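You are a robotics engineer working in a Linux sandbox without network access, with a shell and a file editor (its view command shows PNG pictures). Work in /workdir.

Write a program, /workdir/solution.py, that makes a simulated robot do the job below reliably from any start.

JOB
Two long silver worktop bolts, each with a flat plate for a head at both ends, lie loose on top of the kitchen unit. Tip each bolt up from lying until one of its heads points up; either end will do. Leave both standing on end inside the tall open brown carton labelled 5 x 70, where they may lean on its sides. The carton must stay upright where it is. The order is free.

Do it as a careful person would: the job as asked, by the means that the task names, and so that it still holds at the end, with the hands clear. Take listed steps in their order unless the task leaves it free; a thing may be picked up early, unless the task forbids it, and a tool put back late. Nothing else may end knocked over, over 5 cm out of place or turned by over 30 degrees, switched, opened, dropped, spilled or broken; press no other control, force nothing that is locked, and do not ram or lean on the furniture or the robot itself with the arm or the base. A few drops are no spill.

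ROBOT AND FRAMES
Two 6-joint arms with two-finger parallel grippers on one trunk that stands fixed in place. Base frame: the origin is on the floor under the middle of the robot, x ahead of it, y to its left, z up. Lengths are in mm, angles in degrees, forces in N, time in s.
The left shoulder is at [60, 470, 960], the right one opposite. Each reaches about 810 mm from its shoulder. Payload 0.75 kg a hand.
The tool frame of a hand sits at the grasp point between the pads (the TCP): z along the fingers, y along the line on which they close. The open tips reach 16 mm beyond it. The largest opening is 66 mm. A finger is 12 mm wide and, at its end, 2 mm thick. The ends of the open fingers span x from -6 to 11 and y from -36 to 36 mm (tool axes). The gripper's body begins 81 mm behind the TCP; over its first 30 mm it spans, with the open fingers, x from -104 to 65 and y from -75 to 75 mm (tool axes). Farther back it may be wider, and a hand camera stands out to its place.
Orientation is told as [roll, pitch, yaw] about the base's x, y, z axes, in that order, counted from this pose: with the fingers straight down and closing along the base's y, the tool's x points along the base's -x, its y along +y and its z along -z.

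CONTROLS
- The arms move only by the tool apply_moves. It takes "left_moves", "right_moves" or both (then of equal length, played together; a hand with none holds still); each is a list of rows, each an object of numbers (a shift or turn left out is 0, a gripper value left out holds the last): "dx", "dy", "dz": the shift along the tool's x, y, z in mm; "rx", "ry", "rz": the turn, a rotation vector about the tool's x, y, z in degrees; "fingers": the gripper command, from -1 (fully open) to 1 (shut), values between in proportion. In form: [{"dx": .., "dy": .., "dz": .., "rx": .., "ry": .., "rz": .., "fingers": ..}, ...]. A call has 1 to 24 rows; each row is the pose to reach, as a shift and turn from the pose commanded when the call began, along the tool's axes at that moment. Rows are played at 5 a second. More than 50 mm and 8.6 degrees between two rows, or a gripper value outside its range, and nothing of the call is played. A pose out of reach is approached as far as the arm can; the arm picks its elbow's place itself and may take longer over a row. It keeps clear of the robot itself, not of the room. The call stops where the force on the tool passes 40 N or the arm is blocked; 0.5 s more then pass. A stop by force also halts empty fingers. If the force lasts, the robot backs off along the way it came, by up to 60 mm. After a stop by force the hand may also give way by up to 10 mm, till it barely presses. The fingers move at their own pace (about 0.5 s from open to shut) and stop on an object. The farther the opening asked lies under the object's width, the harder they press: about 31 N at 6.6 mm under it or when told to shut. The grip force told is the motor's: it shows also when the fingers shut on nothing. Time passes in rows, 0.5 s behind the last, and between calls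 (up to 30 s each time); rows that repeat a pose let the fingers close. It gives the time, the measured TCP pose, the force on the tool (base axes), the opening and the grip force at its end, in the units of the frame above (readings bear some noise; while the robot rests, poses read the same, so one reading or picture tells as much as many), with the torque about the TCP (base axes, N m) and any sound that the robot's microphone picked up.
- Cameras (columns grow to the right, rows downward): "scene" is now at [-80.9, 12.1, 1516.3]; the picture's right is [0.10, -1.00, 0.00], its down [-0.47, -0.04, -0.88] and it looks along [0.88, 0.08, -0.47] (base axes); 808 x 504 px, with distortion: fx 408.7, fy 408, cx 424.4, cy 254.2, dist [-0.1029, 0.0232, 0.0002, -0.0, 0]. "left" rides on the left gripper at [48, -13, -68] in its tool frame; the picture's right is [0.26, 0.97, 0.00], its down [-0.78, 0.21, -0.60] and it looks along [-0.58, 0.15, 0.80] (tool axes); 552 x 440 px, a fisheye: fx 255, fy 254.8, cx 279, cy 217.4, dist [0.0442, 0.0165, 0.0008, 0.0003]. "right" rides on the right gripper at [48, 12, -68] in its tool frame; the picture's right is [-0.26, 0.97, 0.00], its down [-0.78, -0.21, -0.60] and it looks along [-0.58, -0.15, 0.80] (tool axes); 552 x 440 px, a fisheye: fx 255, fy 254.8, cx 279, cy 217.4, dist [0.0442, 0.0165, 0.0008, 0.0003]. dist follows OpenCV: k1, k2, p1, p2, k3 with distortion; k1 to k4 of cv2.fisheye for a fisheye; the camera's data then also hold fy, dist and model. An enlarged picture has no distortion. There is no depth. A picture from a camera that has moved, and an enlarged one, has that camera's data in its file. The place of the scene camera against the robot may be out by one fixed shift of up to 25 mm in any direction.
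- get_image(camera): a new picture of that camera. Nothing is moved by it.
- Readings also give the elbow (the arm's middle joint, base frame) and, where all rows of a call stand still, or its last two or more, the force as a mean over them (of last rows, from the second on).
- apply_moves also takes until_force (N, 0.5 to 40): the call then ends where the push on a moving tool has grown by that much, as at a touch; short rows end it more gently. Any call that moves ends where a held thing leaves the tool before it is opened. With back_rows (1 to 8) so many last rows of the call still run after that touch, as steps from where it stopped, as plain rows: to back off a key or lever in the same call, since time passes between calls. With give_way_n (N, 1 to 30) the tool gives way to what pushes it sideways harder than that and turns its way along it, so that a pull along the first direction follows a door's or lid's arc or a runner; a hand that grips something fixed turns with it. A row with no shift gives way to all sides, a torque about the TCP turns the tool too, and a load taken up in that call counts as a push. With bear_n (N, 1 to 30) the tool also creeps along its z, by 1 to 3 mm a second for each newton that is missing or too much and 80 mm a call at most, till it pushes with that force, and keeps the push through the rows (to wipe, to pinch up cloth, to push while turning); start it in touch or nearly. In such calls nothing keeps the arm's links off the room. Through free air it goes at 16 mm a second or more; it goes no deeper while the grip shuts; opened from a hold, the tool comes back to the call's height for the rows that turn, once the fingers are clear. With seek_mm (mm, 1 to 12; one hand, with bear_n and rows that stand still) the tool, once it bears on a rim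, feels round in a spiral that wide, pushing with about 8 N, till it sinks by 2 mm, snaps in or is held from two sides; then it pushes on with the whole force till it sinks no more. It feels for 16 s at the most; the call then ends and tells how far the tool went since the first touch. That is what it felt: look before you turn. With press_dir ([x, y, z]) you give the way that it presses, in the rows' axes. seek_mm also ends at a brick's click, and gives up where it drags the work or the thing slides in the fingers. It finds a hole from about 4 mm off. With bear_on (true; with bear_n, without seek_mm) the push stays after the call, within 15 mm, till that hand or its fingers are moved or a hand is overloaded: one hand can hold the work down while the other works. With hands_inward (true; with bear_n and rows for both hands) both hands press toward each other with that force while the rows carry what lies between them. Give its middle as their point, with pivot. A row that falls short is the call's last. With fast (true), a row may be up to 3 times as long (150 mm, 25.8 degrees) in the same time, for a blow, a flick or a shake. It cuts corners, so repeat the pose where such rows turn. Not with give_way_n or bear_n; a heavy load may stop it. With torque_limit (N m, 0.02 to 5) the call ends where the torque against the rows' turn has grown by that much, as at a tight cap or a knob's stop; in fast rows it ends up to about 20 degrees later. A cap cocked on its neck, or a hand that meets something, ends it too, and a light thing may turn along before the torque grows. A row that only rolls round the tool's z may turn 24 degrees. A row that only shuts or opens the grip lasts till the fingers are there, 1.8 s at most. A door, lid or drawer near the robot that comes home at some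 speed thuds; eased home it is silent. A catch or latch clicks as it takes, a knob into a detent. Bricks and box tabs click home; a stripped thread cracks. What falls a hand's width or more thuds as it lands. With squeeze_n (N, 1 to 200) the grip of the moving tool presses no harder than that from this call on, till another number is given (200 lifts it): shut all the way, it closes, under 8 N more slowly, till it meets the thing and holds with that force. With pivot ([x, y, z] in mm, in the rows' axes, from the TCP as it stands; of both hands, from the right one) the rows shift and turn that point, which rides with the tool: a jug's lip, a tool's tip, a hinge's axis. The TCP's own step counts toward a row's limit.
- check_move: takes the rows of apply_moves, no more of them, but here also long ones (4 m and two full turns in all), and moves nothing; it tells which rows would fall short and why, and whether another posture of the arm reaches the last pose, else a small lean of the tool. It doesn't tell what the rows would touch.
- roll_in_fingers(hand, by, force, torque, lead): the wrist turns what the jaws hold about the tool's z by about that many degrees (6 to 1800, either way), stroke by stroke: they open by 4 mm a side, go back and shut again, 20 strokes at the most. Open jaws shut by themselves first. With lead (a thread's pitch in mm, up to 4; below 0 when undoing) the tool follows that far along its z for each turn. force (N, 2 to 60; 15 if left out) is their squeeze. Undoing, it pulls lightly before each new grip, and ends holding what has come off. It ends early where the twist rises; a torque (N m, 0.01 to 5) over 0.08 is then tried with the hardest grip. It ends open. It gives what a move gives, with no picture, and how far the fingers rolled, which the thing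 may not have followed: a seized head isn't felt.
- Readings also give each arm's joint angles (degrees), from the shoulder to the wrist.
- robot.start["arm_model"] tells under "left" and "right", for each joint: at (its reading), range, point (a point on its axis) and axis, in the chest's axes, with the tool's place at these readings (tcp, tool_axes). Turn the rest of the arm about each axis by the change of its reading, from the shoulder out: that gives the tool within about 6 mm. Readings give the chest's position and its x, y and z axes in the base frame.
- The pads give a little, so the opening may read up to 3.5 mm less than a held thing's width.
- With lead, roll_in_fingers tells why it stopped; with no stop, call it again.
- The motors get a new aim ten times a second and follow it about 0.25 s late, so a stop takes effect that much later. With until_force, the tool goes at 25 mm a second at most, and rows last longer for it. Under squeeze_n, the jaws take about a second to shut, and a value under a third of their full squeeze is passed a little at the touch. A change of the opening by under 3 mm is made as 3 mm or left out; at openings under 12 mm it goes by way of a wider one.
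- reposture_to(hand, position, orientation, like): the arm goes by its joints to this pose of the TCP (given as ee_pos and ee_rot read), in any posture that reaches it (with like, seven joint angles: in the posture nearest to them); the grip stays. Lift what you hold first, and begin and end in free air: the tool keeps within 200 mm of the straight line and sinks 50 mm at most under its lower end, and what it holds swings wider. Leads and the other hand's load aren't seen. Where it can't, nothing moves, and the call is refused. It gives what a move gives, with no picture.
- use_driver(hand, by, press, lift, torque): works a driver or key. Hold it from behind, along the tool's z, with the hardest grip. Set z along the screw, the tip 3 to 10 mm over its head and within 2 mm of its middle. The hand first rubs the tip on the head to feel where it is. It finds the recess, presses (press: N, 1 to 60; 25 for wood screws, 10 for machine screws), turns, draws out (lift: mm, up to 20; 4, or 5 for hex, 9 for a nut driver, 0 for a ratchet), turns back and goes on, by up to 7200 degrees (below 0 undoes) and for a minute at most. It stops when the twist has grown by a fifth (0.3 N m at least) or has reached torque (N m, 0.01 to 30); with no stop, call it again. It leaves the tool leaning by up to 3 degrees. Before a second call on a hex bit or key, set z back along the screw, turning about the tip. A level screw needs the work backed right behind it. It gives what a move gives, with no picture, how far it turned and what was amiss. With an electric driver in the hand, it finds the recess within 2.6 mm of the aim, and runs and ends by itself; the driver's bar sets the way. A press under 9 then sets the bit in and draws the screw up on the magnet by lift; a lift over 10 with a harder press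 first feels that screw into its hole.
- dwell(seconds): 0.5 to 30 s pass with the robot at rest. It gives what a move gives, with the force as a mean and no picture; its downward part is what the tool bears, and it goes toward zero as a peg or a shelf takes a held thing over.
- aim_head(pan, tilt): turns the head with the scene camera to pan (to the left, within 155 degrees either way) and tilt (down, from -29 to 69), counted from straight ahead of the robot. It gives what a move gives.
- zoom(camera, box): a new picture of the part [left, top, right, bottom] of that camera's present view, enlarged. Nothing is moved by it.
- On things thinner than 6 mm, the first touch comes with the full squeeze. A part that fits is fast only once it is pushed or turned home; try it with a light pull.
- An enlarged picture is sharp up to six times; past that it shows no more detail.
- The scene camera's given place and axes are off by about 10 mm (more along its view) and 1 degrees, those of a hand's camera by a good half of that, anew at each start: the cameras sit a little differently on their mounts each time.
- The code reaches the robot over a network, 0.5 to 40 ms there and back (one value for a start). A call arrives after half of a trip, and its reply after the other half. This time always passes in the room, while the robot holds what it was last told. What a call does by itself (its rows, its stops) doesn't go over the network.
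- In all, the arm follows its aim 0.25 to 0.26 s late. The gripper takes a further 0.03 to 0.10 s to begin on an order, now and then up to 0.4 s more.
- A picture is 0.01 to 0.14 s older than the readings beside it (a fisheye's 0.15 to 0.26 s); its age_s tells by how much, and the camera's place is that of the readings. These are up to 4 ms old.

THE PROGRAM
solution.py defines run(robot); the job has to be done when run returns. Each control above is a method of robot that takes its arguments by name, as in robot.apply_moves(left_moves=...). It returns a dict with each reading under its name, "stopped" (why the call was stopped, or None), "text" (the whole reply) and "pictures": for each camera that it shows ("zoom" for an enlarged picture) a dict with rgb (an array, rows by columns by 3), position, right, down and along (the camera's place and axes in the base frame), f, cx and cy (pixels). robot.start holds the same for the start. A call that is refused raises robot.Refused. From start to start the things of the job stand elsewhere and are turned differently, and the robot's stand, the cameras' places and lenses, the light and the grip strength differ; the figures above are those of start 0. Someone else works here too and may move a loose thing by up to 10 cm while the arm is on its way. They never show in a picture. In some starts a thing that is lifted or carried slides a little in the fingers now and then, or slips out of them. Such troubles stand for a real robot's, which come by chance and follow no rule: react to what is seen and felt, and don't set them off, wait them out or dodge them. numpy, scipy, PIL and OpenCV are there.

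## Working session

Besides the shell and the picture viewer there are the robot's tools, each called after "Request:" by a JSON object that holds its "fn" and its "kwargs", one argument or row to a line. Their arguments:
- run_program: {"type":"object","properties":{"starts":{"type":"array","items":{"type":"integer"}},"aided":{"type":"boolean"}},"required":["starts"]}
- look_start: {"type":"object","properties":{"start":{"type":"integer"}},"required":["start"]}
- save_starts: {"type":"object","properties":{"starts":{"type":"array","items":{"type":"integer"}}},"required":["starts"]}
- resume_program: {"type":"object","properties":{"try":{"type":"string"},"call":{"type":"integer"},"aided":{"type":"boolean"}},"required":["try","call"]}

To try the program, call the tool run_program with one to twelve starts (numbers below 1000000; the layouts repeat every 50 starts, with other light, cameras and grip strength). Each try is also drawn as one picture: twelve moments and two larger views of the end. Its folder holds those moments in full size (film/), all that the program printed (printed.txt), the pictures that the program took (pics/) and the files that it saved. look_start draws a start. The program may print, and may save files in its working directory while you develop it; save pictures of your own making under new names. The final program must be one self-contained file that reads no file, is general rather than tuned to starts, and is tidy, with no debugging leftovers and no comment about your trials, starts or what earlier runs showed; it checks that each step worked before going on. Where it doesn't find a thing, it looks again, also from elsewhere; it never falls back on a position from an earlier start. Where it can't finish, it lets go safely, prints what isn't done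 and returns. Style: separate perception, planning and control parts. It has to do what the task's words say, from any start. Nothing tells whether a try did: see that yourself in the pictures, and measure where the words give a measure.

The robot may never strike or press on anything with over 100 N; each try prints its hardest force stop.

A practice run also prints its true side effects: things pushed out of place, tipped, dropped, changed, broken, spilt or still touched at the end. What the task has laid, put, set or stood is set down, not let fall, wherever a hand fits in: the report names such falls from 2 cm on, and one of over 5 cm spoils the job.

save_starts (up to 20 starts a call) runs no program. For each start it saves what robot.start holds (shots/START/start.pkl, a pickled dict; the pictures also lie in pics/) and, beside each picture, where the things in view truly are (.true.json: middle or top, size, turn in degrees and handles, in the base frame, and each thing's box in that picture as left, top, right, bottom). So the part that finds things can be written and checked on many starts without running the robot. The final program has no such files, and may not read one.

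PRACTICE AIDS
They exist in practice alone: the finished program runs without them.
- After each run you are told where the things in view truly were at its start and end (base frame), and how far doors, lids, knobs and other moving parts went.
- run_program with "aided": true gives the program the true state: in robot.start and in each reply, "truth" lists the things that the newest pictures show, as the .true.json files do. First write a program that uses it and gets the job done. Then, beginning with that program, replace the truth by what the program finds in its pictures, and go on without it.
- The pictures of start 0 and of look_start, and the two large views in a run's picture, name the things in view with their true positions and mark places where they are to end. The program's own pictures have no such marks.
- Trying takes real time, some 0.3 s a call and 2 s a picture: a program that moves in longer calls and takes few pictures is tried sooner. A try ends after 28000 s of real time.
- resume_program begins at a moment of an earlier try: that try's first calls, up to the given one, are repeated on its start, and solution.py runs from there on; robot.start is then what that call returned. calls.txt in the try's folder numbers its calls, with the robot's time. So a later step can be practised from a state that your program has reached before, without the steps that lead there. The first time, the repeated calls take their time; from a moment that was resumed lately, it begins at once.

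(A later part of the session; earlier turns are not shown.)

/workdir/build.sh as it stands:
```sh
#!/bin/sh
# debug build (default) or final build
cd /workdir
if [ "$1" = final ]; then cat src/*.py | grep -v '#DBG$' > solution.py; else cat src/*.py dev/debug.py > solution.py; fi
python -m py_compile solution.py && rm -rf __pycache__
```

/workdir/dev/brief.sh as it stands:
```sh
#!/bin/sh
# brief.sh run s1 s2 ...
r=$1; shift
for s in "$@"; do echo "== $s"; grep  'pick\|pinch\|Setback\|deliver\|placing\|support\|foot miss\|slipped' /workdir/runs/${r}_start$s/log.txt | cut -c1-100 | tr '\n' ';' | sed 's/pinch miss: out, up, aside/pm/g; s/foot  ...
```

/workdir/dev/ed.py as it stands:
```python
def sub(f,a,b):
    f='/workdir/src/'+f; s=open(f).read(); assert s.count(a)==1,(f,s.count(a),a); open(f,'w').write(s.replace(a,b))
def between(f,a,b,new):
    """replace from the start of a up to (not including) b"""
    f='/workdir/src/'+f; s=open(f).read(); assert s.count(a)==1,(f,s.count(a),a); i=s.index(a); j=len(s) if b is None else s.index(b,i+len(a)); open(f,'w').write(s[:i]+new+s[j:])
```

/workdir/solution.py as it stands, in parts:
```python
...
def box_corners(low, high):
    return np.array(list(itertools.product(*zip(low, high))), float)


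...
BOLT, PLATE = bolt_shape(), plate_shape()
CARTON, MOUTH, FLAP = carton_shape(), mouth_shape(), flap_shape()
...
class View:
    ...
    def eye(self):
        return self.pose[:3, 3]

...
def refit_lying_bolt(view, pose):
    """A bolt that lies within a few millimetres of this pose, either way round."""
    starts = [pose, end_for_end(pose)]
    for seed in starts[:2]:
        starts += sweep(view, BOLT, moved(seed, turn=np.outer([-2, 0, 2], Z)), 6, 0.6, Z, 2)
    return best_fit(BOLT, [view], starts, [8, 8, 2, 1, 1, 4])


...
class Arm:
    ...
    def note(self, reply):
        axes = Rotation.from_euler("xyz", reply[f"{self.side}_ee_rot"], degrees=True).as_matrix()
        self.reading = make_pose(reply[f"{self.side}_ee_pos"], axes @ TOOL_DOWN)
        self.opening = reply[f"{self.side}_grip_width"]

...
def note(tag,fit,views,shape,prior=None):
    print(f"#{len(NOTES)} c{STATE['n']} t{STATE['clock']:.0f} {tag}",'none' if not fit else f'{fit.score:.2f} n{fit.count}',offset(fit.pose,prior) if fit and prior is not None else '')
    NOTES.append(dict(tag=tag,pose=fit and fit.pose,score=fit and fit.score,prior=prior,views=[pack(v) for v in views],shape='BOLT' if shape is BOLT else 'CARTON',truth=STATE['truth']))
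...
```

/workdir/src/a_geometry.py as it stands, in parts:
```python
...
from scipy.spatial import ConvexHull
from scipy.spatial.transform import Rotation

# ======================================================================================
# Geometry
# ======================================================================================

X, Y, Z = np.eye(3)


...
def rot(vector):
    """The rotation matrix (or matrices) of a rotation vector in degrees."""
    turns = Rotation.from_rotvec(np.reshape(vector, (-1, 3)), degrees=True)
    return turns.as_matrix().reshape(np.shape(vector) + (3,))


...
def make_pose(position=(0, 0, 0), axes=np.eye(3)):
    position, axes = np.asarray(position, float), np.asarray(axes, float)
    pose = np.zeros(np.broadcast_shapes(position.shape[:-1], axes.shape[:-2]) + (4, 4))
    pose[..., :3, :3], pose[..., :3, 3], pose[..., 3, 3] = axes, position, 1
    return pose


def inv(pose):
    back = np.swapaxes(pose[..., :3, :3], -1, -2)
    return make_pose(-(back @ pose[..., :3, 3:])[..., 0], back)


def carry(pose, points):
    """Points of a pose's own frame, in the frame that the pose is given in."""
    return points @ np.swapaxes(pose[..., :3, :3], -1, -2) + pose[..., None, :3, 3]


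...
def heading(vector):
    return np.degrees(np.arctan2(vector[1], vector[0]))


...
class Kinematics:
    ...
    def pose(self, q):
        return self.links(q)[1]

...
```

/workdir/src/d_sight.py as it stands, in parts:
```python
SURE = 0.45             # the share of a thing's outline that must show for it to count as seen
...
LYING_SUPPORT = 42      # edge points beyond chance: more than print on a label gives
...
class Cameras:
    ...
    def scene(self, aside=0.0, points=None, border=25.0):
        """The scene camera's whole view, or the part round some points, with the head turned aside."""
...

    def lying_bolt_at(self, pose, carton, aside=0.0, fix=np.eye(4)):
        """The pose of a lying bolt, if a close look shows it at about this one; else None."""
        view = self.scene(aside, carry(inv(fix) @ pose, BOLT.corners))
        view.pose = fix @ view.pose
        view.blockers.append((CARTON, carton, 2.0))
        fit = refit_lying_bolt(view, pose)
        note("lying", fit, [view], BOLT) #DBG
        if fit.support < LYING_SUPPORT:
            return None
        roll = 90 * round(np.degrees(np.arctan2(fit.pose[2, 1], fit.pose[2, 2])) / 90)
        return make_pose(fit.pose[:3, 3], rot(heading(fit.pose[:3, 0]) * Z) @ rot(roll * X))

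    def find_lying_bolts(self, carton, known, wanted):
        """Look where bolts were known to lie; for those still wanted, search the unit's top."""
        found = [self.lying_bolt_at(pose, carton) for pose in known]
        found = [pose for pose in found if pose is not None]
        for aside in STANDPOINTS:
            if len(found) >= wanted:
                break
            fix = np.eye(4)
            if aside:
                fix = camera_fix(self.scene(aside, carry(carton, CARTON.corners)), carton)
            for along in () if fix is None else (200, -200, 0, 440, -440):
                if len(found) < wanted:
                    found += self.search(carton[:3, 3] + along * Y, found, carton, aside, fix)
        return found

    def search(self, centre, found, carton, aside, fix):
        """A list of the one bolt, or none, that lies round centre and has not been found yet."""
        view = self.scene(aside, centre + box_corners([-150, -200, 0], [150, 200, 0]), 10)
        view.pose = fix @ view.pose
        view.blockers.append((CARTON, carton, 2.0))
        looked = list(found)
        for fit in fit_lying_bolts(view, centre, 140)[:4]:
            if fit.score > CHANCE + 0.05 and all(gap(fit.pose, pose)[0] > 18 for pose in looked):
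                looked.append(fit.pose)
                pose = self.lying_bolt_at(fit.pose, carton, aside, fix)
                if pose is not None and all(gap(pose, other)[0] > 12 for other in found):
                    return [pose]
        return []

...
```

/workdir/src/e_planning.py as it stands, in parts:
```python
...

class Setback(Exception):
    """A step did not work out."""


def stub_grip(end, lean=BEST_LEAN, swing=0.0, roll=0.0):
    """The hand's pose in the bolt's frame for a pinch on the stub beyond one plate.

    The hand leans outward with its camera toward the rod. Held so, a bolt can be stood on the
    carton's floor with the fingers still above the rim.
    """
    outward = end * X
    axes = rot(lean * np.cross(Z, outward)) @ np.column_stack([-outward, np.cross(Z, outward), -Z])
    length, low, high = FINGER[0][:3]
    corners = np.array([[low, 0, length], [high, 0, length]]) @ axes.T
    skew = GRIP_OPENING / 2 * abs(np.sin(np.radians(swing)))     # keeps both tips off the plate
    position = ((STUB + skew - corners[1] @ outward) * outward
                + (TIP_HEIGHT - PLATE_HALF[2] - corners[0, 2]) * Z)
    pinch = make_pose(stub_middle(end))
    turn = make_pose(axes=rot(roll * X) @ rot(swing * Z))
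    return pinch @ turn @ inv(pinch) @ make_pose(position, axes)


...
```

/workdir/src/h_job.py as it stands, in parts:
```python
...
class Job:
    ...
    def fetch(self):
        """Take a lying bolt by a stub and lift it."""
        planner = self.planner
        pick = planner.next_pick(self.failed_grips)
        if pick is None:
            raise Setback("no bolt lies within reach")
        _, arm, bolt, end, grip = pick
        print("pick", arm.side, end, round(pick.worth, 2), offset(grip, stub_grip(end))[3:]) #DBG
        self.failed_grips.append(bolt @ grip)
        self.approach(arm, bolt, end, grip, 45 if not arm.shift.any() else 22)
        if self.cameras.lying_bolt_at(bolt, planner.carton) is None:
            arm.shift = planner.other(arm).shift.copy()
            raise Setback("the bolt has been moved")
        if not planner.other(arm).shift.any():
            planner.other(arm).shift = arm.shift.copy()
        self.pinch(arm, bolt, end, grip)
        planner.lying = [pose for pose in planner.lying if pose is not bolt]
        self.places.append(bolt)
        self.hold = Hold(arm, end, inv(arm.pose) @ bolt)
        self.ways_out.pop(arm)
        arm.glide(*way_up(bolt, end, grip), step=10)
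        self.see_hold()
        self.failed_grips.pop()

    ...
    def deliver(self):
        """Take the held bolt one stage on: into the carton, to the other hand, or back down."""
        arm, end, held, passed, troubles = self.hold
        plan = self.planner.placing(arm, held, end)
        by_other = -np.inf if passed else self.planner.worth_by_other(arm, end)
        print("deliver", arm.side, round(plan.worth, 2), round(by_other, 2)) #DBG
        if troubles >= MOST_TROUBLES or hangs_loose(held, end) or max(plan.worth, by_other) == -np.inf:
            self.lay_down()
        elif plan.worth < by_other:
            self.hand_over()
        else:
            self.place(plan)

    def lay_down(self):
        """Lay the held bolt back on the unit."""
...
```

Request:
{"fn": "run_program", "kwargs": {
  "starts": [61,15,16,18,19,20,21,23,24,25],
  "aided": true
}}

```text
start 61: the program ran to its end; ended at 278 s after 197 calls; force stops 0; side effects: none; picture: runs/015_start61/film.png
truly, at the start (base frame, mm): worktop bolt middle [380.0, -382.0, 953.0], turned -86.0 degrees; open box of five by seventy screws middle [391.0, -232.0, 1047.0], turned 143.0 degrees; worktop bolt middle [401.0, -24.0, 953.0], turned 74.0 degrees; brass screw middle [370.0, -515.0, 949.0], turned -90.0 degrees; hob unit top drawer middle [467.0, 642.0, 817.0], slid to 0.0 (shut 0.0, open 400.0)
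truly, at the end (base frame, mm): worktop bolt middle [376.0, -211.0, 1021.0], turned 85.0 degrees; open box of five by seventy screws middle [390.0, -232.0, 1047.0], turned 143.0 degrees; worktop bolt middle [398.0, -220.0, 1022.0], turned 37.0 degrees; brass screw middle [370.0, -515.0, 949.0], turned -90.0 degrees; hob unit top drawer middle [467.0, 642.0, 817.0], slid to 0.0 (shut 0.0, open 400.0)
truly, parts that move: hob unit top drawer slides from 0 (shut) to 400 (open) mm: 0 at the start, 0 to 0 on the way, 0 at the end; east base cupboard right door turns from 0 (shut) to 100 (open) degrees: 0 at the start, 0 to 0 on the way, 0 at the end; east base cupboard left door turns from 0 (shut) to 100 (open) degrees: 0 at the start, 0 to 0 on the way, 0 at the end
t29 Setback: the bolt is not where it was.
t278 Both bolts stand in the carton.

start 15: the program ran to its end; ended at 260 s after 179 calls; force stops 0; side effects: none; picture: runs/015_start15/film.png
truly, at the start (base frame, mm): worktop bolt middle [405.0, -221.0, 953.0], turned 89.0 degrees; open box of five by seventy screws middle [373.0, 15.0, 1048.0], turned -61.0 degrees; worktop bolt middle [362.0, 158.0, 953.0], turned 69.0 degrees; brass screw middle [370.0, -316.0, 949.0], turned -90.0 degrees; hob unit top drawer middle [467.0, 642.0, 817.0], slid to 0.0 (shut 0.0, open 400.0)
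truly, at the end (base frame, mm): worktop bolt middle [375.0, -6.0, 1022.0], turned 47.0 degrees; open box of five by seventy screws middle [372.0, 14.0, 1048.0], turned -60.0 degrees; worktop bolt middle [356.0, 25.0, 1022.0], turned -160.0 degrees; brass screw middle [370.0, -316.0, 949.0], turned -90.0 degrees; hob unit top drawer middle [467.0, 642.0, 817.0], slid to 0.0 (shut 0.0, open 400.0)
truly, parts that move: hob unit top drawer slides from 0 (shut) to 400 (open) mm: 0 at the start, 0 to 0 on the way, 0 at the end; east base cupboard right door turns from 0 (shut) to 100 (open) degrees: 0 at the start, 0 to 0 on the way, 0 at the end
t141 Setback: the bolt is not where it was.
t260 Both bolts stand in the carton.

start 16: the program ran to its end; ended at 268 s after 184 calls; force stops 0; side effects: none; picture: runs/015_start16/film.png
truly, at the start (base frame, mm): worktop bolt middle [416.0, -109.0, 953.0], turned 118.0 degrees; open box of five by seventy screws middle [445.0, 49.0, 1047.0], turned -90.0 degrees; worktop bolt middle [407.0, 311.0, 953.0], turned 75.0 degrees; brass screw middle [420.0, -301.0, 949.0], turned -90.0 degrees
truly, at the end (base frame, mm): worktop bolt middle [436.0, 23.0, 1021.0], turned 16.0 degrees; open box of five by seventy screws middle [445.0, 49.0, 1047.0], turned -90.0 degrees; worktop bolt middle [438.0, 75.0, 1021.0], turned 159.0 degrees; brass screw middle [420.0, -301.0, 949.0], turned -90.0 degrees
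truly, parts that move: hob unit top drawer slides from 0 (shut) to 400 (open) mm: 0 at the start, 0 to 0 on the way, 0 at the end; east base cupboard right door turns from 0 (shut) to 100 (open) degrees: 0 at the start, 0 to 0 on the way, 0 at the end
t268 Both bolts stand in the carton.

start 18: the program ran to its end; ended at 300 s after 212 calls; force stops 0; side effects: none; picture: runs/015_start18/film.png
truly, at the start (base frame, mm): worktop bolt middle [435.0, -144.0, 953.0], turned -129.0 degrees; open box of five by seventy screws middle [429.0, 25.0, 1047.0], turned 157.0 degrees; worktop bolt middle [404.0, 271.0, 953.0], turned 79.0 degrees; brass screw middle [420.0, -299.0, 949.0], turned -90.0 degrees
truly, at the end (base frame, mm): worktop bolt middle [423.0, 39.0, 1020.0], turned -171.0 degrees; open box of five by seventy screws middle [429.0, 26.0, 1047.0], turned 158.0 degrees; worktop bolt middle [452.0, 30.0, 1021.0], turned 14.0 degrees; brass screw middle [420.0, -299.0, 949.0], turned -90.0 degrees
truly, parts that move: east base cupboard left door turns from 0 (shut) to 100 (open) degrees: 0 at the start, 0 to 0 on the way, 0 at the end; east base cupboard right door turns from 0 (shut) to 100 (open) degrees: 0 at the start, 0 to 0 on the way, 0 at the end
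t300 Both bolts stand in the carton.

start 19: the program ran to its end; ended at 251 s after 173 calls; force stops 0; side effects: none; picture: runs/015_start19/film.png
truly, at the start (base frame, mm): worktop bolt middle [460.0, -139.0, 953.0], turned -83.0 degrees; open box of five by seventy screws middle [438.0, 54.0, 1047.0], turned -40.0 degrees; worktop bolt middle [422.0, 199.0, 953.0], turned 56.0 degrees; brass screw middle [420.0, -271.0, 949.0], turned -90.0 degrees
truly, at the end (base frame, mm): worktop bolt middle [445.0, 32.0, 1021.0], turned -117.0 degrees; open box of five by seventy screws middle [438.0, 54.0, 1047.0], turned -40.0 degrees; worktop bolt middle [410.0, 65.0, 1021.0], turned -145.0 degrees; brass screw middle [420.0, -271.0, 949.0], turned -90.0 degrees
truly, parts that move: east base cupboard right door turns from 0 (shut) to 100 (open) degrees: 0 at the start, 0 to 0 on the way, 0 at the end
t251 Both bolts stand in the carton.

start 20: the program ran to its end; ended at 273 s after 180 calls; force stops 0; side effects: none; picture: runs/015_start20/film.png
truly, at the start (base frame, mm): worktop bolt middle [406.0, -217.0, 954.0], turned 111.0 degrees; open box of five by seventy screws middle [449.0, -41.0, 1047.0], turned -103.0 degrees; worktop bolt middle [438.0, 195.0, 953.0], turned -117.0 degrees; brass screw middle [420.0, -383.0, 949.0], turned -90.0 degrees
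truly, at the end (base frame, mm): worktop bolt middle [435.0, -65.0, 1021.0], turned 3.0 degrees; open box of five by seventy screws middle [449.0, -41.0, 1047.0], turned -104.0 degrees; worktop bolt middle [445.0, -21.0, 1021.0], turned -14.0 degrees; brass screw middle [420.0, -383.0, 949.0], turned -90.0 degrees
truly, parts that move: east base cupboard right door turns from 0 (shut) to 100 (open) degrees: 0 at the start, 0 to 0 on the way, 0 at the end; east base cupboard left door turns from 0 (shut) to 100 (open) degrees: 0 at the start, 0 to 0 on the way, 0 at the end
t31 Setback: the bolt is not where it was.
t273 Both bolts stand in the carton.

start 21: the program ran to its end; ended at 308 s after 221 calls; force stops 0; side effects: none; picture: runs/015_start21/film.png
truly, at the start (base frame, mm): worktop bolt middle [446.0, -239.0, 953.0], turned 70.0 degrees; open box of five by seventy screws middle [429.0, -47.0, 1047.0], turned -154.0 degrees; worktop bolt middle [435.0, 97.0, 953.0], turned -54.0 degrees; brass screw middle [420.0, -456.0, 949.0], turned -90.0 degrees; hob unit top drawer middle [517.0, 592.0, 817.0], slid to 0.0 (shut 0.0, open 400.0)
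truly, at the end (base frame, mm): worktop bolt middle [400.0, -48.0, 1021.0], turned -36.0 degrees; open box of five by seventy screws middle [429.0, -46.0, 1047.0], turned -154.0 degrees; worktop bolt middle [440.0, -23.0, 1021.0], turned -67.0 degrees; brass screw middle [420.0, -456.0, 949.0], turned -90.0 degrees; hob unit top drawer middle [517.0, 592.0, 817.0], slid to 0.0 (shut 0.0, open 400.0)
truly, parts that move: hob unit top drawer slides from 0 (shut) to 400 (open) mm: 0 at the start, 0 to 0 on the way, 0 at the end; east base cupboard right door turns from 0 (shut) to 100 (open) degrees: 0 at the start, 0 to 0 on the way, 0 at the end
t32 Setback: the bolt is not where it was.
t308 Both bolts stand in the carton.

start 23: the program ran to its end; ended at 271 s after 183 calls; force stops 0; side effects: none; picture: runs/015_start23/film.png
truly, at the start (base frame, mm): worktop bolt middle [405.0, -221.0, 953.0], turned 85.0 degrees; open box of five by seventy screws middle [385.0, -9.0, 1047.0], turned -121.0 degrees; worktop bolt middle [356.0, 165.0, 953.0], turned 84.0 degrees; brass screw middle [370.0, -340.0, 949.0], turned -90.0 degrees
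truly, at the end (base frame, mm): worktop bolt middle [366.0, -24.0, 1021.0], turned -6.0 degrees; open box of five by seventy screws middle [385.0, -9.0, 1047.0], turned -121.0 degrees; worktop bolt middle [387.0, 12.0, 1021.0], turned 114.0 degrees; brass screw middle [370.0, -340.0, 949.0], turned -90.0 degrees
truly, parts that move: east base cupboard left door turns from 0 (shut) to 100 (open) degrees: 0 at the start, 0 to 0 on the way, 0 at the end; east base cupboard right door turns from 0 (shut) to 100 (open) degrees: 0 at the start, 0 to 0 on the way, 0 at the end
t142 Setback: the bolt is not where it was.
t271 Both bolts stand in the carton.

start 24: the program ran to its end; ended at 262 s after 185 calls; force stops 0; side effects: none; picture: runs/015_start24/film.png
truly, at the start (base frame, mm): worktop bolt middle [391.0, -323.0, 953.0], turned -66.0 degrees; open box of five by seventy screws middle [392.0, -176.0, 1047.0], turned 30.0 degrees; worktop bolt middle [360.0, 18.0, 953.0], turned -68.0 degrees; brass screw middle [370.0, -519.0, 949.0], turned -90.0 degrees; hob unit top drawer middle [467.0, 642.0, 817.0], slid to 0.0 (shut 0.0, open 400.0)
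truly, at the end (base frame, mm): worktop bolt middle [379.0, -194.0, 1021.0], turned -81.0 degrees; open box of five by seventy screws middle [392.0, -177.0, 1047.0], turned 30.0 degrees; worktop bolt middle [385.0, -177.0, 1018.0], turned -162.0 degrees; brass screw middle [370.0, -519.0, 949.0], turned -90.0 degrees; hob unit top drawer middle [467.0, 642.0, 817.0], slid to 0.0 (shut 0.0, open 400.0)
truly, parts that move: hob unit top drawer slides from 0 (shut) to 400 (open) mm: 0 at the start, 0 to 0 on the way, 0 at the end; east base cupboard right door turns from 0 (shut) to 100 (open) degrees: 0 at the start, 0 to 0 on the way, 0 at the end; east base cupboard left door turns from 0 (shut) to 100 (open) degrees: 0 at the start, 0 to 0 on the way, 0 at the end
t262 Both bolts stand in the carton.

start 25: the program ran to its end; ended at 338 s after 227 calls; force stops 0; side effects: none; picture: runs/015_start25/film.png
truly, at the start (base frame, mm): worktop bolt middle [340.0, -184.0, 953.0], turned -87.0 degrees; open box of five by seventy screws middle [386.0, 10.0, 1047.0], turned -25.0 degrees; worktop bolt middle [379.0, 166.0, 953.0], turned 37.0 degrees; brass screw middle [370.0, -317.0, 949.0], turned -90.0 degrees; hob unit top drawer middle [467.0, 642.0, 817.0], slid to 0.0 (shut 0.0, open 400.0)
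truly, at the end (base frame, mm): worktop bolt middle [394.0, -14.0, 1022.0], turned -132.0 degrees; open box of five by seventy screws middle [386.0, 9.0, 1047.0], turned -24.0 degrees; worktop bolt middle [359.0, 10.0, 1021.0], turned -154.0 degrees; brass screw middle [370.0, -317.0, 949.0], turned -90.0 degrees; hob unit top drawer middle [467.0, 642.0, 817.0], slid to 0.0 (shut 0.0, open 400.0)
truly, parts that move: hob unit top drawer slides from 0 (shut) to 400 (open) mm: 0 at the start, 0 to 0 on the way, 0 at the end; east base cupboard right door turns from 0 (shut) to 100 (open) degrees: 0 at the start, 0 to 0 on the way, 0 at the end
t32 Setback: the bolt is not where it was.
t188 Setback: the left arm stopped short: stopped in row 5 (left hand): the held thing left the tool; the commanded
t338 Both bolts stand in the carton.
```

```bash
cd /workdir; cp -r src src_ok015; dev/brief.sh 015 61 15 16 18 19 20 21 23 24 25 | sed 's/up \[[^]]*\]//g' | cut -c1-420; grep -h 'left the tool' -B3 -A8 runs/015_start25/log.txt runs/014_start8/log.txt | cut -c1-330
```

```text
== 61

pick right 1 -1.13 [0. 0. 0.];Setback: the bolt is not where it was.;
pick right 1 -1.33 [0. 0. 0.];pm [-3.7 -1.8 0.3];deliver right -1.47 -inf;placing -1.26 sight 0.0 side 150.0 foot [[20.7 2.5 6.]] ; fm [-1.5 -0.7 -2.1]; fm [-1.1 -0.7 0.7]; fm [-0.1 -2.9 0.3]; fm [-0.1 -2.9 0.3]; support 65 foot -2.2;
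pick left 1 -2.84 [-6.2 -9.4 9.6];pm [0.9 2.3 0.7];pm [-1. 0. 1.8];deliver left -1.74 -3.42;placing -0.96 sight 0.67 side 130.0 foot [[-10.7 2.2 7.5]] ; fm [0.9 -0.4 -1.9]; fm [2.1 3. 1.3]; fm [5.3 4. 6.4]; fm [0.9 -0.1 3.7]; support 56 foot -0.8; support 52 foot -0.9;
== 15

pick right -1 -0.06 [0. 0. 0.];pm [2.4 -1.4 0.7];pm [-0.5 -0.1 -0.4];deliver right -0.06 -1.24;placing -0.08 sight 0.87 side 250.0 foot [[13.9 2.4 3.]] ; fm [-1.4 0.7 0.7]; fm [2.9 2.2 -5.5]; fm [4.2 2.3 1.9]; fm [4.2 2.3 1.9]; support 58 foot -0.7;
pick left 1 -0.19 [0. 0. 0.];Setback: the bolt is not where it was.;
pick left 1 -0.19 [0. 0. 0.];pm [-0.9 -0. 0.7];deliver left -0.25 -1.06;placing -0.26 sight 0.67 side 140.0 foot [[-18. 3.4 4.5]] ; fm [1. -0.2 0.8]; fm [1.1 -0.7 -0.1]; fm [1. -0.8 -0.6]; fm [1. -0.8 -0.6]; support 59 foot -0.2; support 53 foot -0.0;
== 16

pick left 1 -0.06 [0. 0. 0.];pm [-1.8 -2. 1.3];deliver left -0.12 -1.15;placing -0.12 sight 0.87 side 100.0 foot [[-19.6 2.9 4.5]] ; fm [-0.5 3.6 2.1]; fm [0.1 0.2 0.9]; fm [1.2 -2.3 -3.2]; fm [4.3 0.7 -0.7]; fm [4.3 0.7 -0.7]; support 60 foot 3.5;
pick right -1 -0.19 [0. 0. 0.];pm [0.2 -2.7 -5.];pm [-0.1 -0.9 -1.1];deliver right -0.21 -1.24;placing -0.21 sight 0.87 side 260.0 foot [[20.2 2.7 4.5]] ; fm [-0.8 2.9 -0.7]; fm [-0.4 -0.2 -0.1]; fm [-2.7 1. -7.5]; fm [2.1 -4. -3.4]; fm [2.1 -4. -3.4]; support 73 foot 6.5; support 73 foot 12.8;
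== 18

pick left 1 -0.06 [0. 0. 0.];pm [-1.7 -2.7 -0.3];deliver left -0.12 -inf;placing -0.12 sight 0.8 side 120.0 foot [[-15.1 3.3 4.5]] ; fm [3.2 -0.7 -0.6]; fm [0.2 0.6 -0.5]; fm [2.3 2.1 -7.3]; fm [2.4 5.5 -2.6]; fm [2.4 5.5 -2.6]; support 67 foot 1.4;
pick right 1 -1.39 [0. 0. 0.];pm [2.1 -1.6 -0.2];pm [2.4 -0.9 -0.1];pm [-1.4 -1.2 -0.5];deliver right -inf -1.24;pm [-0.2 -2. -2.];deliver left -0.29 -inf;placing -0.41 sight 0.47 side 150.0 foot [[20.7 2.5 3.]] ; fm [0.8 3.6 0.6]; fm [-1.5 -0.9 0.2]; fm [0.4 1. -7.5]; fm [3.3 1.2 1.2]; fm [3.3 1.2 1.2]; support 44 foot -2.5; support 44 foot 0.1;
== 19

pick right 1 -0.15 [0. 0. 0.];pm [2.4 -1.2 -1.8];pm [-0.8 2.4 -1.5];pm [-1.3 1.3 -0.7];deliver right -0.21 -1.29;placing -0.21 sight 0.8 side 250.0 foot [[13.5 -0.6 4.5]] ; fm [0.8 -1.8 -1.8]; fm [1.3 -0.3 -3.4]; fm [1.4 -3. 1.1]; fm [1.4 -3. 1.1]; support 72 foot -3.0;
pick left 1 -0.23 [0. 0. 0.];pm [-2.6 -2.2 2.2];deliver left -0.41 -1.29;placing -0.26 sight 0.73 side 140.0 foot [[-21.7 2. 6.]] ; fm [0.8 -0.8 0.6]; fm [0.1 1. -3.4]; fm [0.4 3. -1.1]; fm [0.4 3. -1.1]; support 73 foot -1.9; support 61 foot -1.3;
== 20

pick right -1 -0.06 [0. 0. 0.];Setback: the bolt is not where it was.;
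pick right -1 -0.06 [0. 0. 0.];pm [0. -2.2 1.3];deliver right -0.06 -1.15;placing -0.06 sight 0.87 side 250.0 foot [[21.1 2.3 3.]] ; fm [-0.2 0.9 1.4]; fm [0.9 -0.1 -1.3]; fm [2.7 -1.7 -0.1]; fm [2.7 -1.7 -0.1]; support 42 foot -2.5;
pick left -1 -0.15 [0. 0. 0.];pm [0. -1.3 1.6];deliver left -0.15 -1.07;placing -0.15 sight 0.87 side 100.0 foot [[-17. 3.5 3.]] ; fm [-0.4 -2.3 2.5]; fm [-2.3 0.5 -3.8]; fm [-0.7 0.7 -2.5]; fm [-0.7 0.7 -2.5]; support 69 foot 0.3; support 59 foot -0.8;
== 21

pick right -1 -0.33 [0. 0. 0.];Setback: the bolt is not where it was.;
pick right -1 -0.33 [0. 0. 0.];pm [0. -1.3 2.7];deliver right -0.36 -1.15;placing -0.36 sight 0.67 side 210.0 foot [[21.4 2.2 3.]] ; fm [3.7 0.1 -0.2]; fm [-0.5 -0.3 -0.5]; fm [3.1 -3.8 -1.5]; fm [3.1 -0.7 -0.6]; fm [3.1 -0.7 -0.6]; support 54 foot 5.8;
pick left -1 -0.45 [0. 0. -9.];pm [3.3 -0.9 -1.9];pm [2.1 -0.7 -1.4];pm [-0.1 -0.1 0.3];deliver left -0.09 -1.53;placing -0.09 sight 0.87 side 110.0 foot [[-14.6 -3.8 1.5]] ; fm [2.7 1.4 -0.]; fm [2.3 0.6 -0.4]; fm [2.6 1.6 -2.5]; fm [4.9 2.2 4.4]; fm [0.4 0.8 0.2]; support 60 foot -3.4; support 49 foot -8.0;
== 23

pick left 1 -0.06 [0. 0. 0.];pm [-1.9 -2.6 1.6];deliver left -0.18 -1.23;placing -0.18 sight 0.87 side 100.0 foot [[-14.5 3. 6.]] ; fm [-0.1 0.7 1.6]; fm [-0.5 -0.1 -6.6]; fm [-1.1 -0.5 -1.9]; fm [-1.1 -0.5 -1.9]; support 77 foot -3.5;
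pick right -1 -0.17 [0. 0. 0.];Setback: the bolt is not where it was.;
pick right -1 -0.17 [0. 0. 0.];pm [-0.7 -1.6 -1.];deliver right -0.27 -1.28;placing -0.27 sight 0.67 side 220.0 foot [[18.2 3.3 4.5]] ; fm [1.9 -0.4 -0.8]; fm [-1.1 -2.3 -2.8]; fm [-0. -0.6 -0.1]; fm [-0. -0.6 -0.1]; support 70 foot -2.3; support 68 foot -1.7;
== 24

pick right 1 -0.06 [0. 0. 0.];pm [-2. -3.1 -2.4];deliver right -0.12 -inf;placing -0.12 sight 0.87 side 250.0 foot [[-14.7 3.1 4.5]] ; fm [-2.4 2.5 -0.1]; fm [0.6 -0.2 -0.7]; fm [-2.4 0.9 -1.2]; fm [-0.3 0.4 1.2]; fm [-0.3 0.4 1.2]; support 76 foot -0.0;
pick left -1 -1.3 [0. 0. 0.];pm [0.1 -2.9 -0.7];deliver left -inf -1.05;pm [-1. -2.4 -1.9];deliver right -0.04 -inf;placing -0.04 sight 0.87 side 240.0 foot [[16.4 -3.5 1.5]] ; fm [0.7 2.6 2.]; fm [-2.3 -0.2 0.2]; fm [0.9 -1.2 -0.2]; fm [0.9 -1.2 -0.2]; support 61 foot -0.6; support 66 foot 7.0;
== 25

pick right 1 -0.06 [0. 0. 0.];Setback: the bolt is not where it was.;
pick right 1 -0.06 [0. 0. 0.];pm [2.2 -2.1 0.9];pm [0.4 -2.1 0.2];deliver right -0.0 -1.5;placing -0.07 sight 0.8 side 240.0 foot [[14.5 -3.8 3.]] ; fm [-0.7 -0.9 1.4]; fm [3. -1.4 -8.3]; fm [2. -3.9 0.9]; fm [2. -3.9 0.9]; support 69 foot -4.8;
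pick left 1 -0.45 [0. 0. 0.];pm [1. -1.1 0.4];Setback: the left arm stopped short: stopped in row 5 (left hand): the held thing left the tool; the;The bolt has slipped out of the fingers.;
pick left 1 -0.77 [0. 0. 0.];pm [-2. 1.3 -0.3];deliver left -0.63 -1.13;placing -0.63 sight 0.27 side 150.0 foot [[-21.2 2.3 6.]] ; fm [-2.4 2. -4.7]; fm [-0.7 -0.3 0.6]; fm [0.1 -1.4 -0.6]; fm [3.1 2.3 1.4]; fm [3.1 2.3 1.4]; support 72 foot 2.1; support 55 foot -3.0;
pinch miss: out, up, aside [ 1.  -1.1  0.4]
opening 5.0
   t 187.5 [ 452.2  218.6 1008.8] 
Setback: the left arm stopped short: stopped in row 5 (left hand): the held thing left the tool; the commanded pose is now the measured one.
The bolt has slipped out of the fingers.
#46 c135 t192 carton again 0.84 n232 [ 0.1 -0.  -0.1 -0.5 -0.1  0. ]
#47 c139 t196 lying 0.73 n173 
pick left 1 -0.77 [0. 0. 0.]
#48 c142 t214 before hand 0.59 n292 [ 7.7 -6.9  0.3  3.1  2.1  1.7]
#49 c144 t216 lying 0.70 n173 
#50 c147 t219 before hand 0.63 n215 [-3.7 -2.7 -0.6  0.7 -0.6 -0.8]
#51 c153 t225 before hand 0.63 n197 [-0.9 -1.6  0.7  0.1  0.2 -0.4]
--
pinch miss: out, up, aside [ 1.3 -1.3 -1.1]
opening 4.9
   t 171.7 [ 464.8 -223.  1011.1] 
Setback: the right arm stopped short: stopped in row 7 (right hand): the held thing left the tool; the commanded pose is now the measured one.
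The bolt has slipped out of the fingers.
#45 c129 t176 carton again 0.89 n212 [ 0.   0.   0.  -0.3 -0.3  0. ]
#46 c133 t181 lying 0.54 n96 
#47 c135 t182 lying 0.44 n97 
#48 c139 t186 lying 0.69 n174 
pick right 1 -0.27 [ 0. -5.  0.]
#49 c142 t192 before hand 0.58 n310 [ 4.3  1.3 -0.4 -0.6 -0.8  0.2]
#50 c144 t194 lying 0.67 n174 
```

```bash
cd /workdir/dev && python - <<'E'
from ed import *
# Setback lives with the basics
between('e_planning.py','class Setback(','def stub_grip(','')
sub('a_geometry.py','''from scipy.spatial.transform import Rotation

''','''from scipy.spatial.transform import Rotation


class Setback(Exception):
    """A step did not work out."""


''')
between('d_sight.py','    def lying_bolt_at(','    def find_lying_bolts(','''    def unit_top(self, carton, points, border, aside=0.0, fix=np.eye(4)):
        """The scene camera's view round some points on the unit, its camera put right by fix."""
        view = self.scene(aside, carry(inv(fix), points), border)
        view.pose = fix @ view.pose
        view.blockers.append((CARTON, carton, 2.0))
        return view

    def lying_bolt_at(self, pose, carton, aside=0.0, fix=np.eye(4)):
        """The pose of a lying bolt, if a close look shows it at about this one; else None."""
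        view = self.unit_top(carton, carry(pose, BOLT.corners), 25, aside, fix)
        fit = refit_lying_bolt(view, pose)
        note("lying", fit, [view], BOLT) #DBG
        if fit.support < LYING_SUPPORT:
            return None
        roll = 90 * round(np.degrees(np.arctan2(fit.pose[2, 1], fit.pose[2, 2])) / 90)
        return make_pose(fit.pose[:3, 3], rot(heading(fit.pose[:3, 0]) * Z) @ rot(roll * X))

    def bolt_has_gone(self, pose, carton):
        """Whether the place of a lying bolt is in sight, and the bolt no longer there."""
        view = self.unit_top(carton, carry(pose, BOLT.corners), 25)
        fit = refit_lying_bolt(view, pose)
        note("still lying", fit, [view], BOLT) #DBG
        return fit.count > 80 and fit.score < SURE + 0.05

''')
sub('d_sight.py','''        view = self.scene(aside, centre + box_corners([-150, -200, 0], [150, 200, 0]), 10)
        view.pose = fix @ view.pose
        view.blockers.append((CARTON, carton, 2.0))
''','''        patch = centre + box_corners([-150, -200, 0], [150, 200, 0])
        view = self.unit_top(carton, patch, 10, aside, fix)
''')
sub('h_job.py','if self.cameras.lying_bolt_at(bolt, planner.carton) is None:','if self.cameras.bolt_has_gone(bolt, planner.carton):')
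sub('h_job.py','''            self.lay_down()
        elif plan.worth < by_other:''','''            self.lay_down()
            raise Setback("the bolt had to be laid down again")
        if plan.worth < by_other:''')
E
cd .. && ./build.sh final && awk 'length>100{print FILENAME":"FNR": "length}' solution.py | wc -l; grep -v '#DBG$' src/*.py | awk -F: '{l=$0; sub(/^[^:]*:/,"",l); if (length(l)>100) print $1": "l}'; python -m pyflakes solution.py 2>&1 | head; python -m pycodestyle --max-line-length=100 solution.py 2>&1 | head -3
```

```text
20
src/c_vision.py:         """Tell the camera and what blocks it in another frame, in which the old one has this pose."""
src/c_vision.py:         """For each edge point: how it moves with the pose, how far off its edge is, and how clear."""
src/d_finders.py:     """The best fit of a bolt on end in the carton (or None): first its upper plate, then its foot."""
src/d_finders.py:     feet = carry(carton, np.array(list(itertools.product(range(-30, 31, 5), range(-20, 21, 5), [0]))))
src/d_sight.py:         """The scene camera's whole view, or the part round some points, with the head turned aside."""
src/d_sight.py:         view = self.wide[pan] if points is None else self.zoom("scene", self.wide[pan], points, border)
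src/d_sight.py:             looks.append(self.hand(watcher, carry(inv(watcher.pose), points), 12 + shift, arm.body()))
src/e_planning.py:             grips = np.array([stub_grip(end, lean, swing, flat + roll) for lean, swing, roll in ways])
src/e_planning.py:             paths = np.array([np.vstack([way_in(bolt, end, g), way_up(bolt, end, g)]) for g in grips])
src/e_planning.py:             worth = (reach_ease(arm, paths, 4) + ease(room.min(-1), 8, 35) + ease(room[:, 0], 20, 50)
src/e_planning.py:             room = min(clearance(HAND, path, self.things()).min(), clearance(BOLT, bolt, self.things()))
src/e_planning.py:         scene = np.vstack([carry(self.carton, MOUTH.corners), *carry(hands[:2] @ held, BOLT.corners[:16:4])])
src/e_planning.py:         angles = itertools.product(toward + np.arange(-30, 31, 30), (110, 130, 150), range(-150, 151, 30))
src/e_planning.py:         detours = itertools.product((0, -20, 20), (0, -15, -30, -45), (0, -20, 20), [0], (0, -35), [0])
src/f_control.py:                 raise Setback(f"the {self.side} arm stopped short: {reply['stopped'] or 'no reach'}")
src/f_control.py:         """Run through joint angles. Each joint's command leads by its friction, till it is there."""
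src/h_job.py:         print(f"Not done: {len(self.planner.standing)} of {BOLTS} bolts are seen standing in the carton"
src/h_job.py:             arm.swing(self.planner.route(arm, goal, self.hold.held if self.holds(arm) else None, more))
src/h_job.py:         if troubles >= MOST_TROUBLES or hangs_loose(held, end) or max(plan.worth, by_other) == -np.inf:
src/h_job.py:         worth, pose = planner.watch_post(watcher, self.cameras.lenses[watcher], self.hold.held, plan)
python3.13: No module named pyflakes
python3.13: No module named pycodestyle
```

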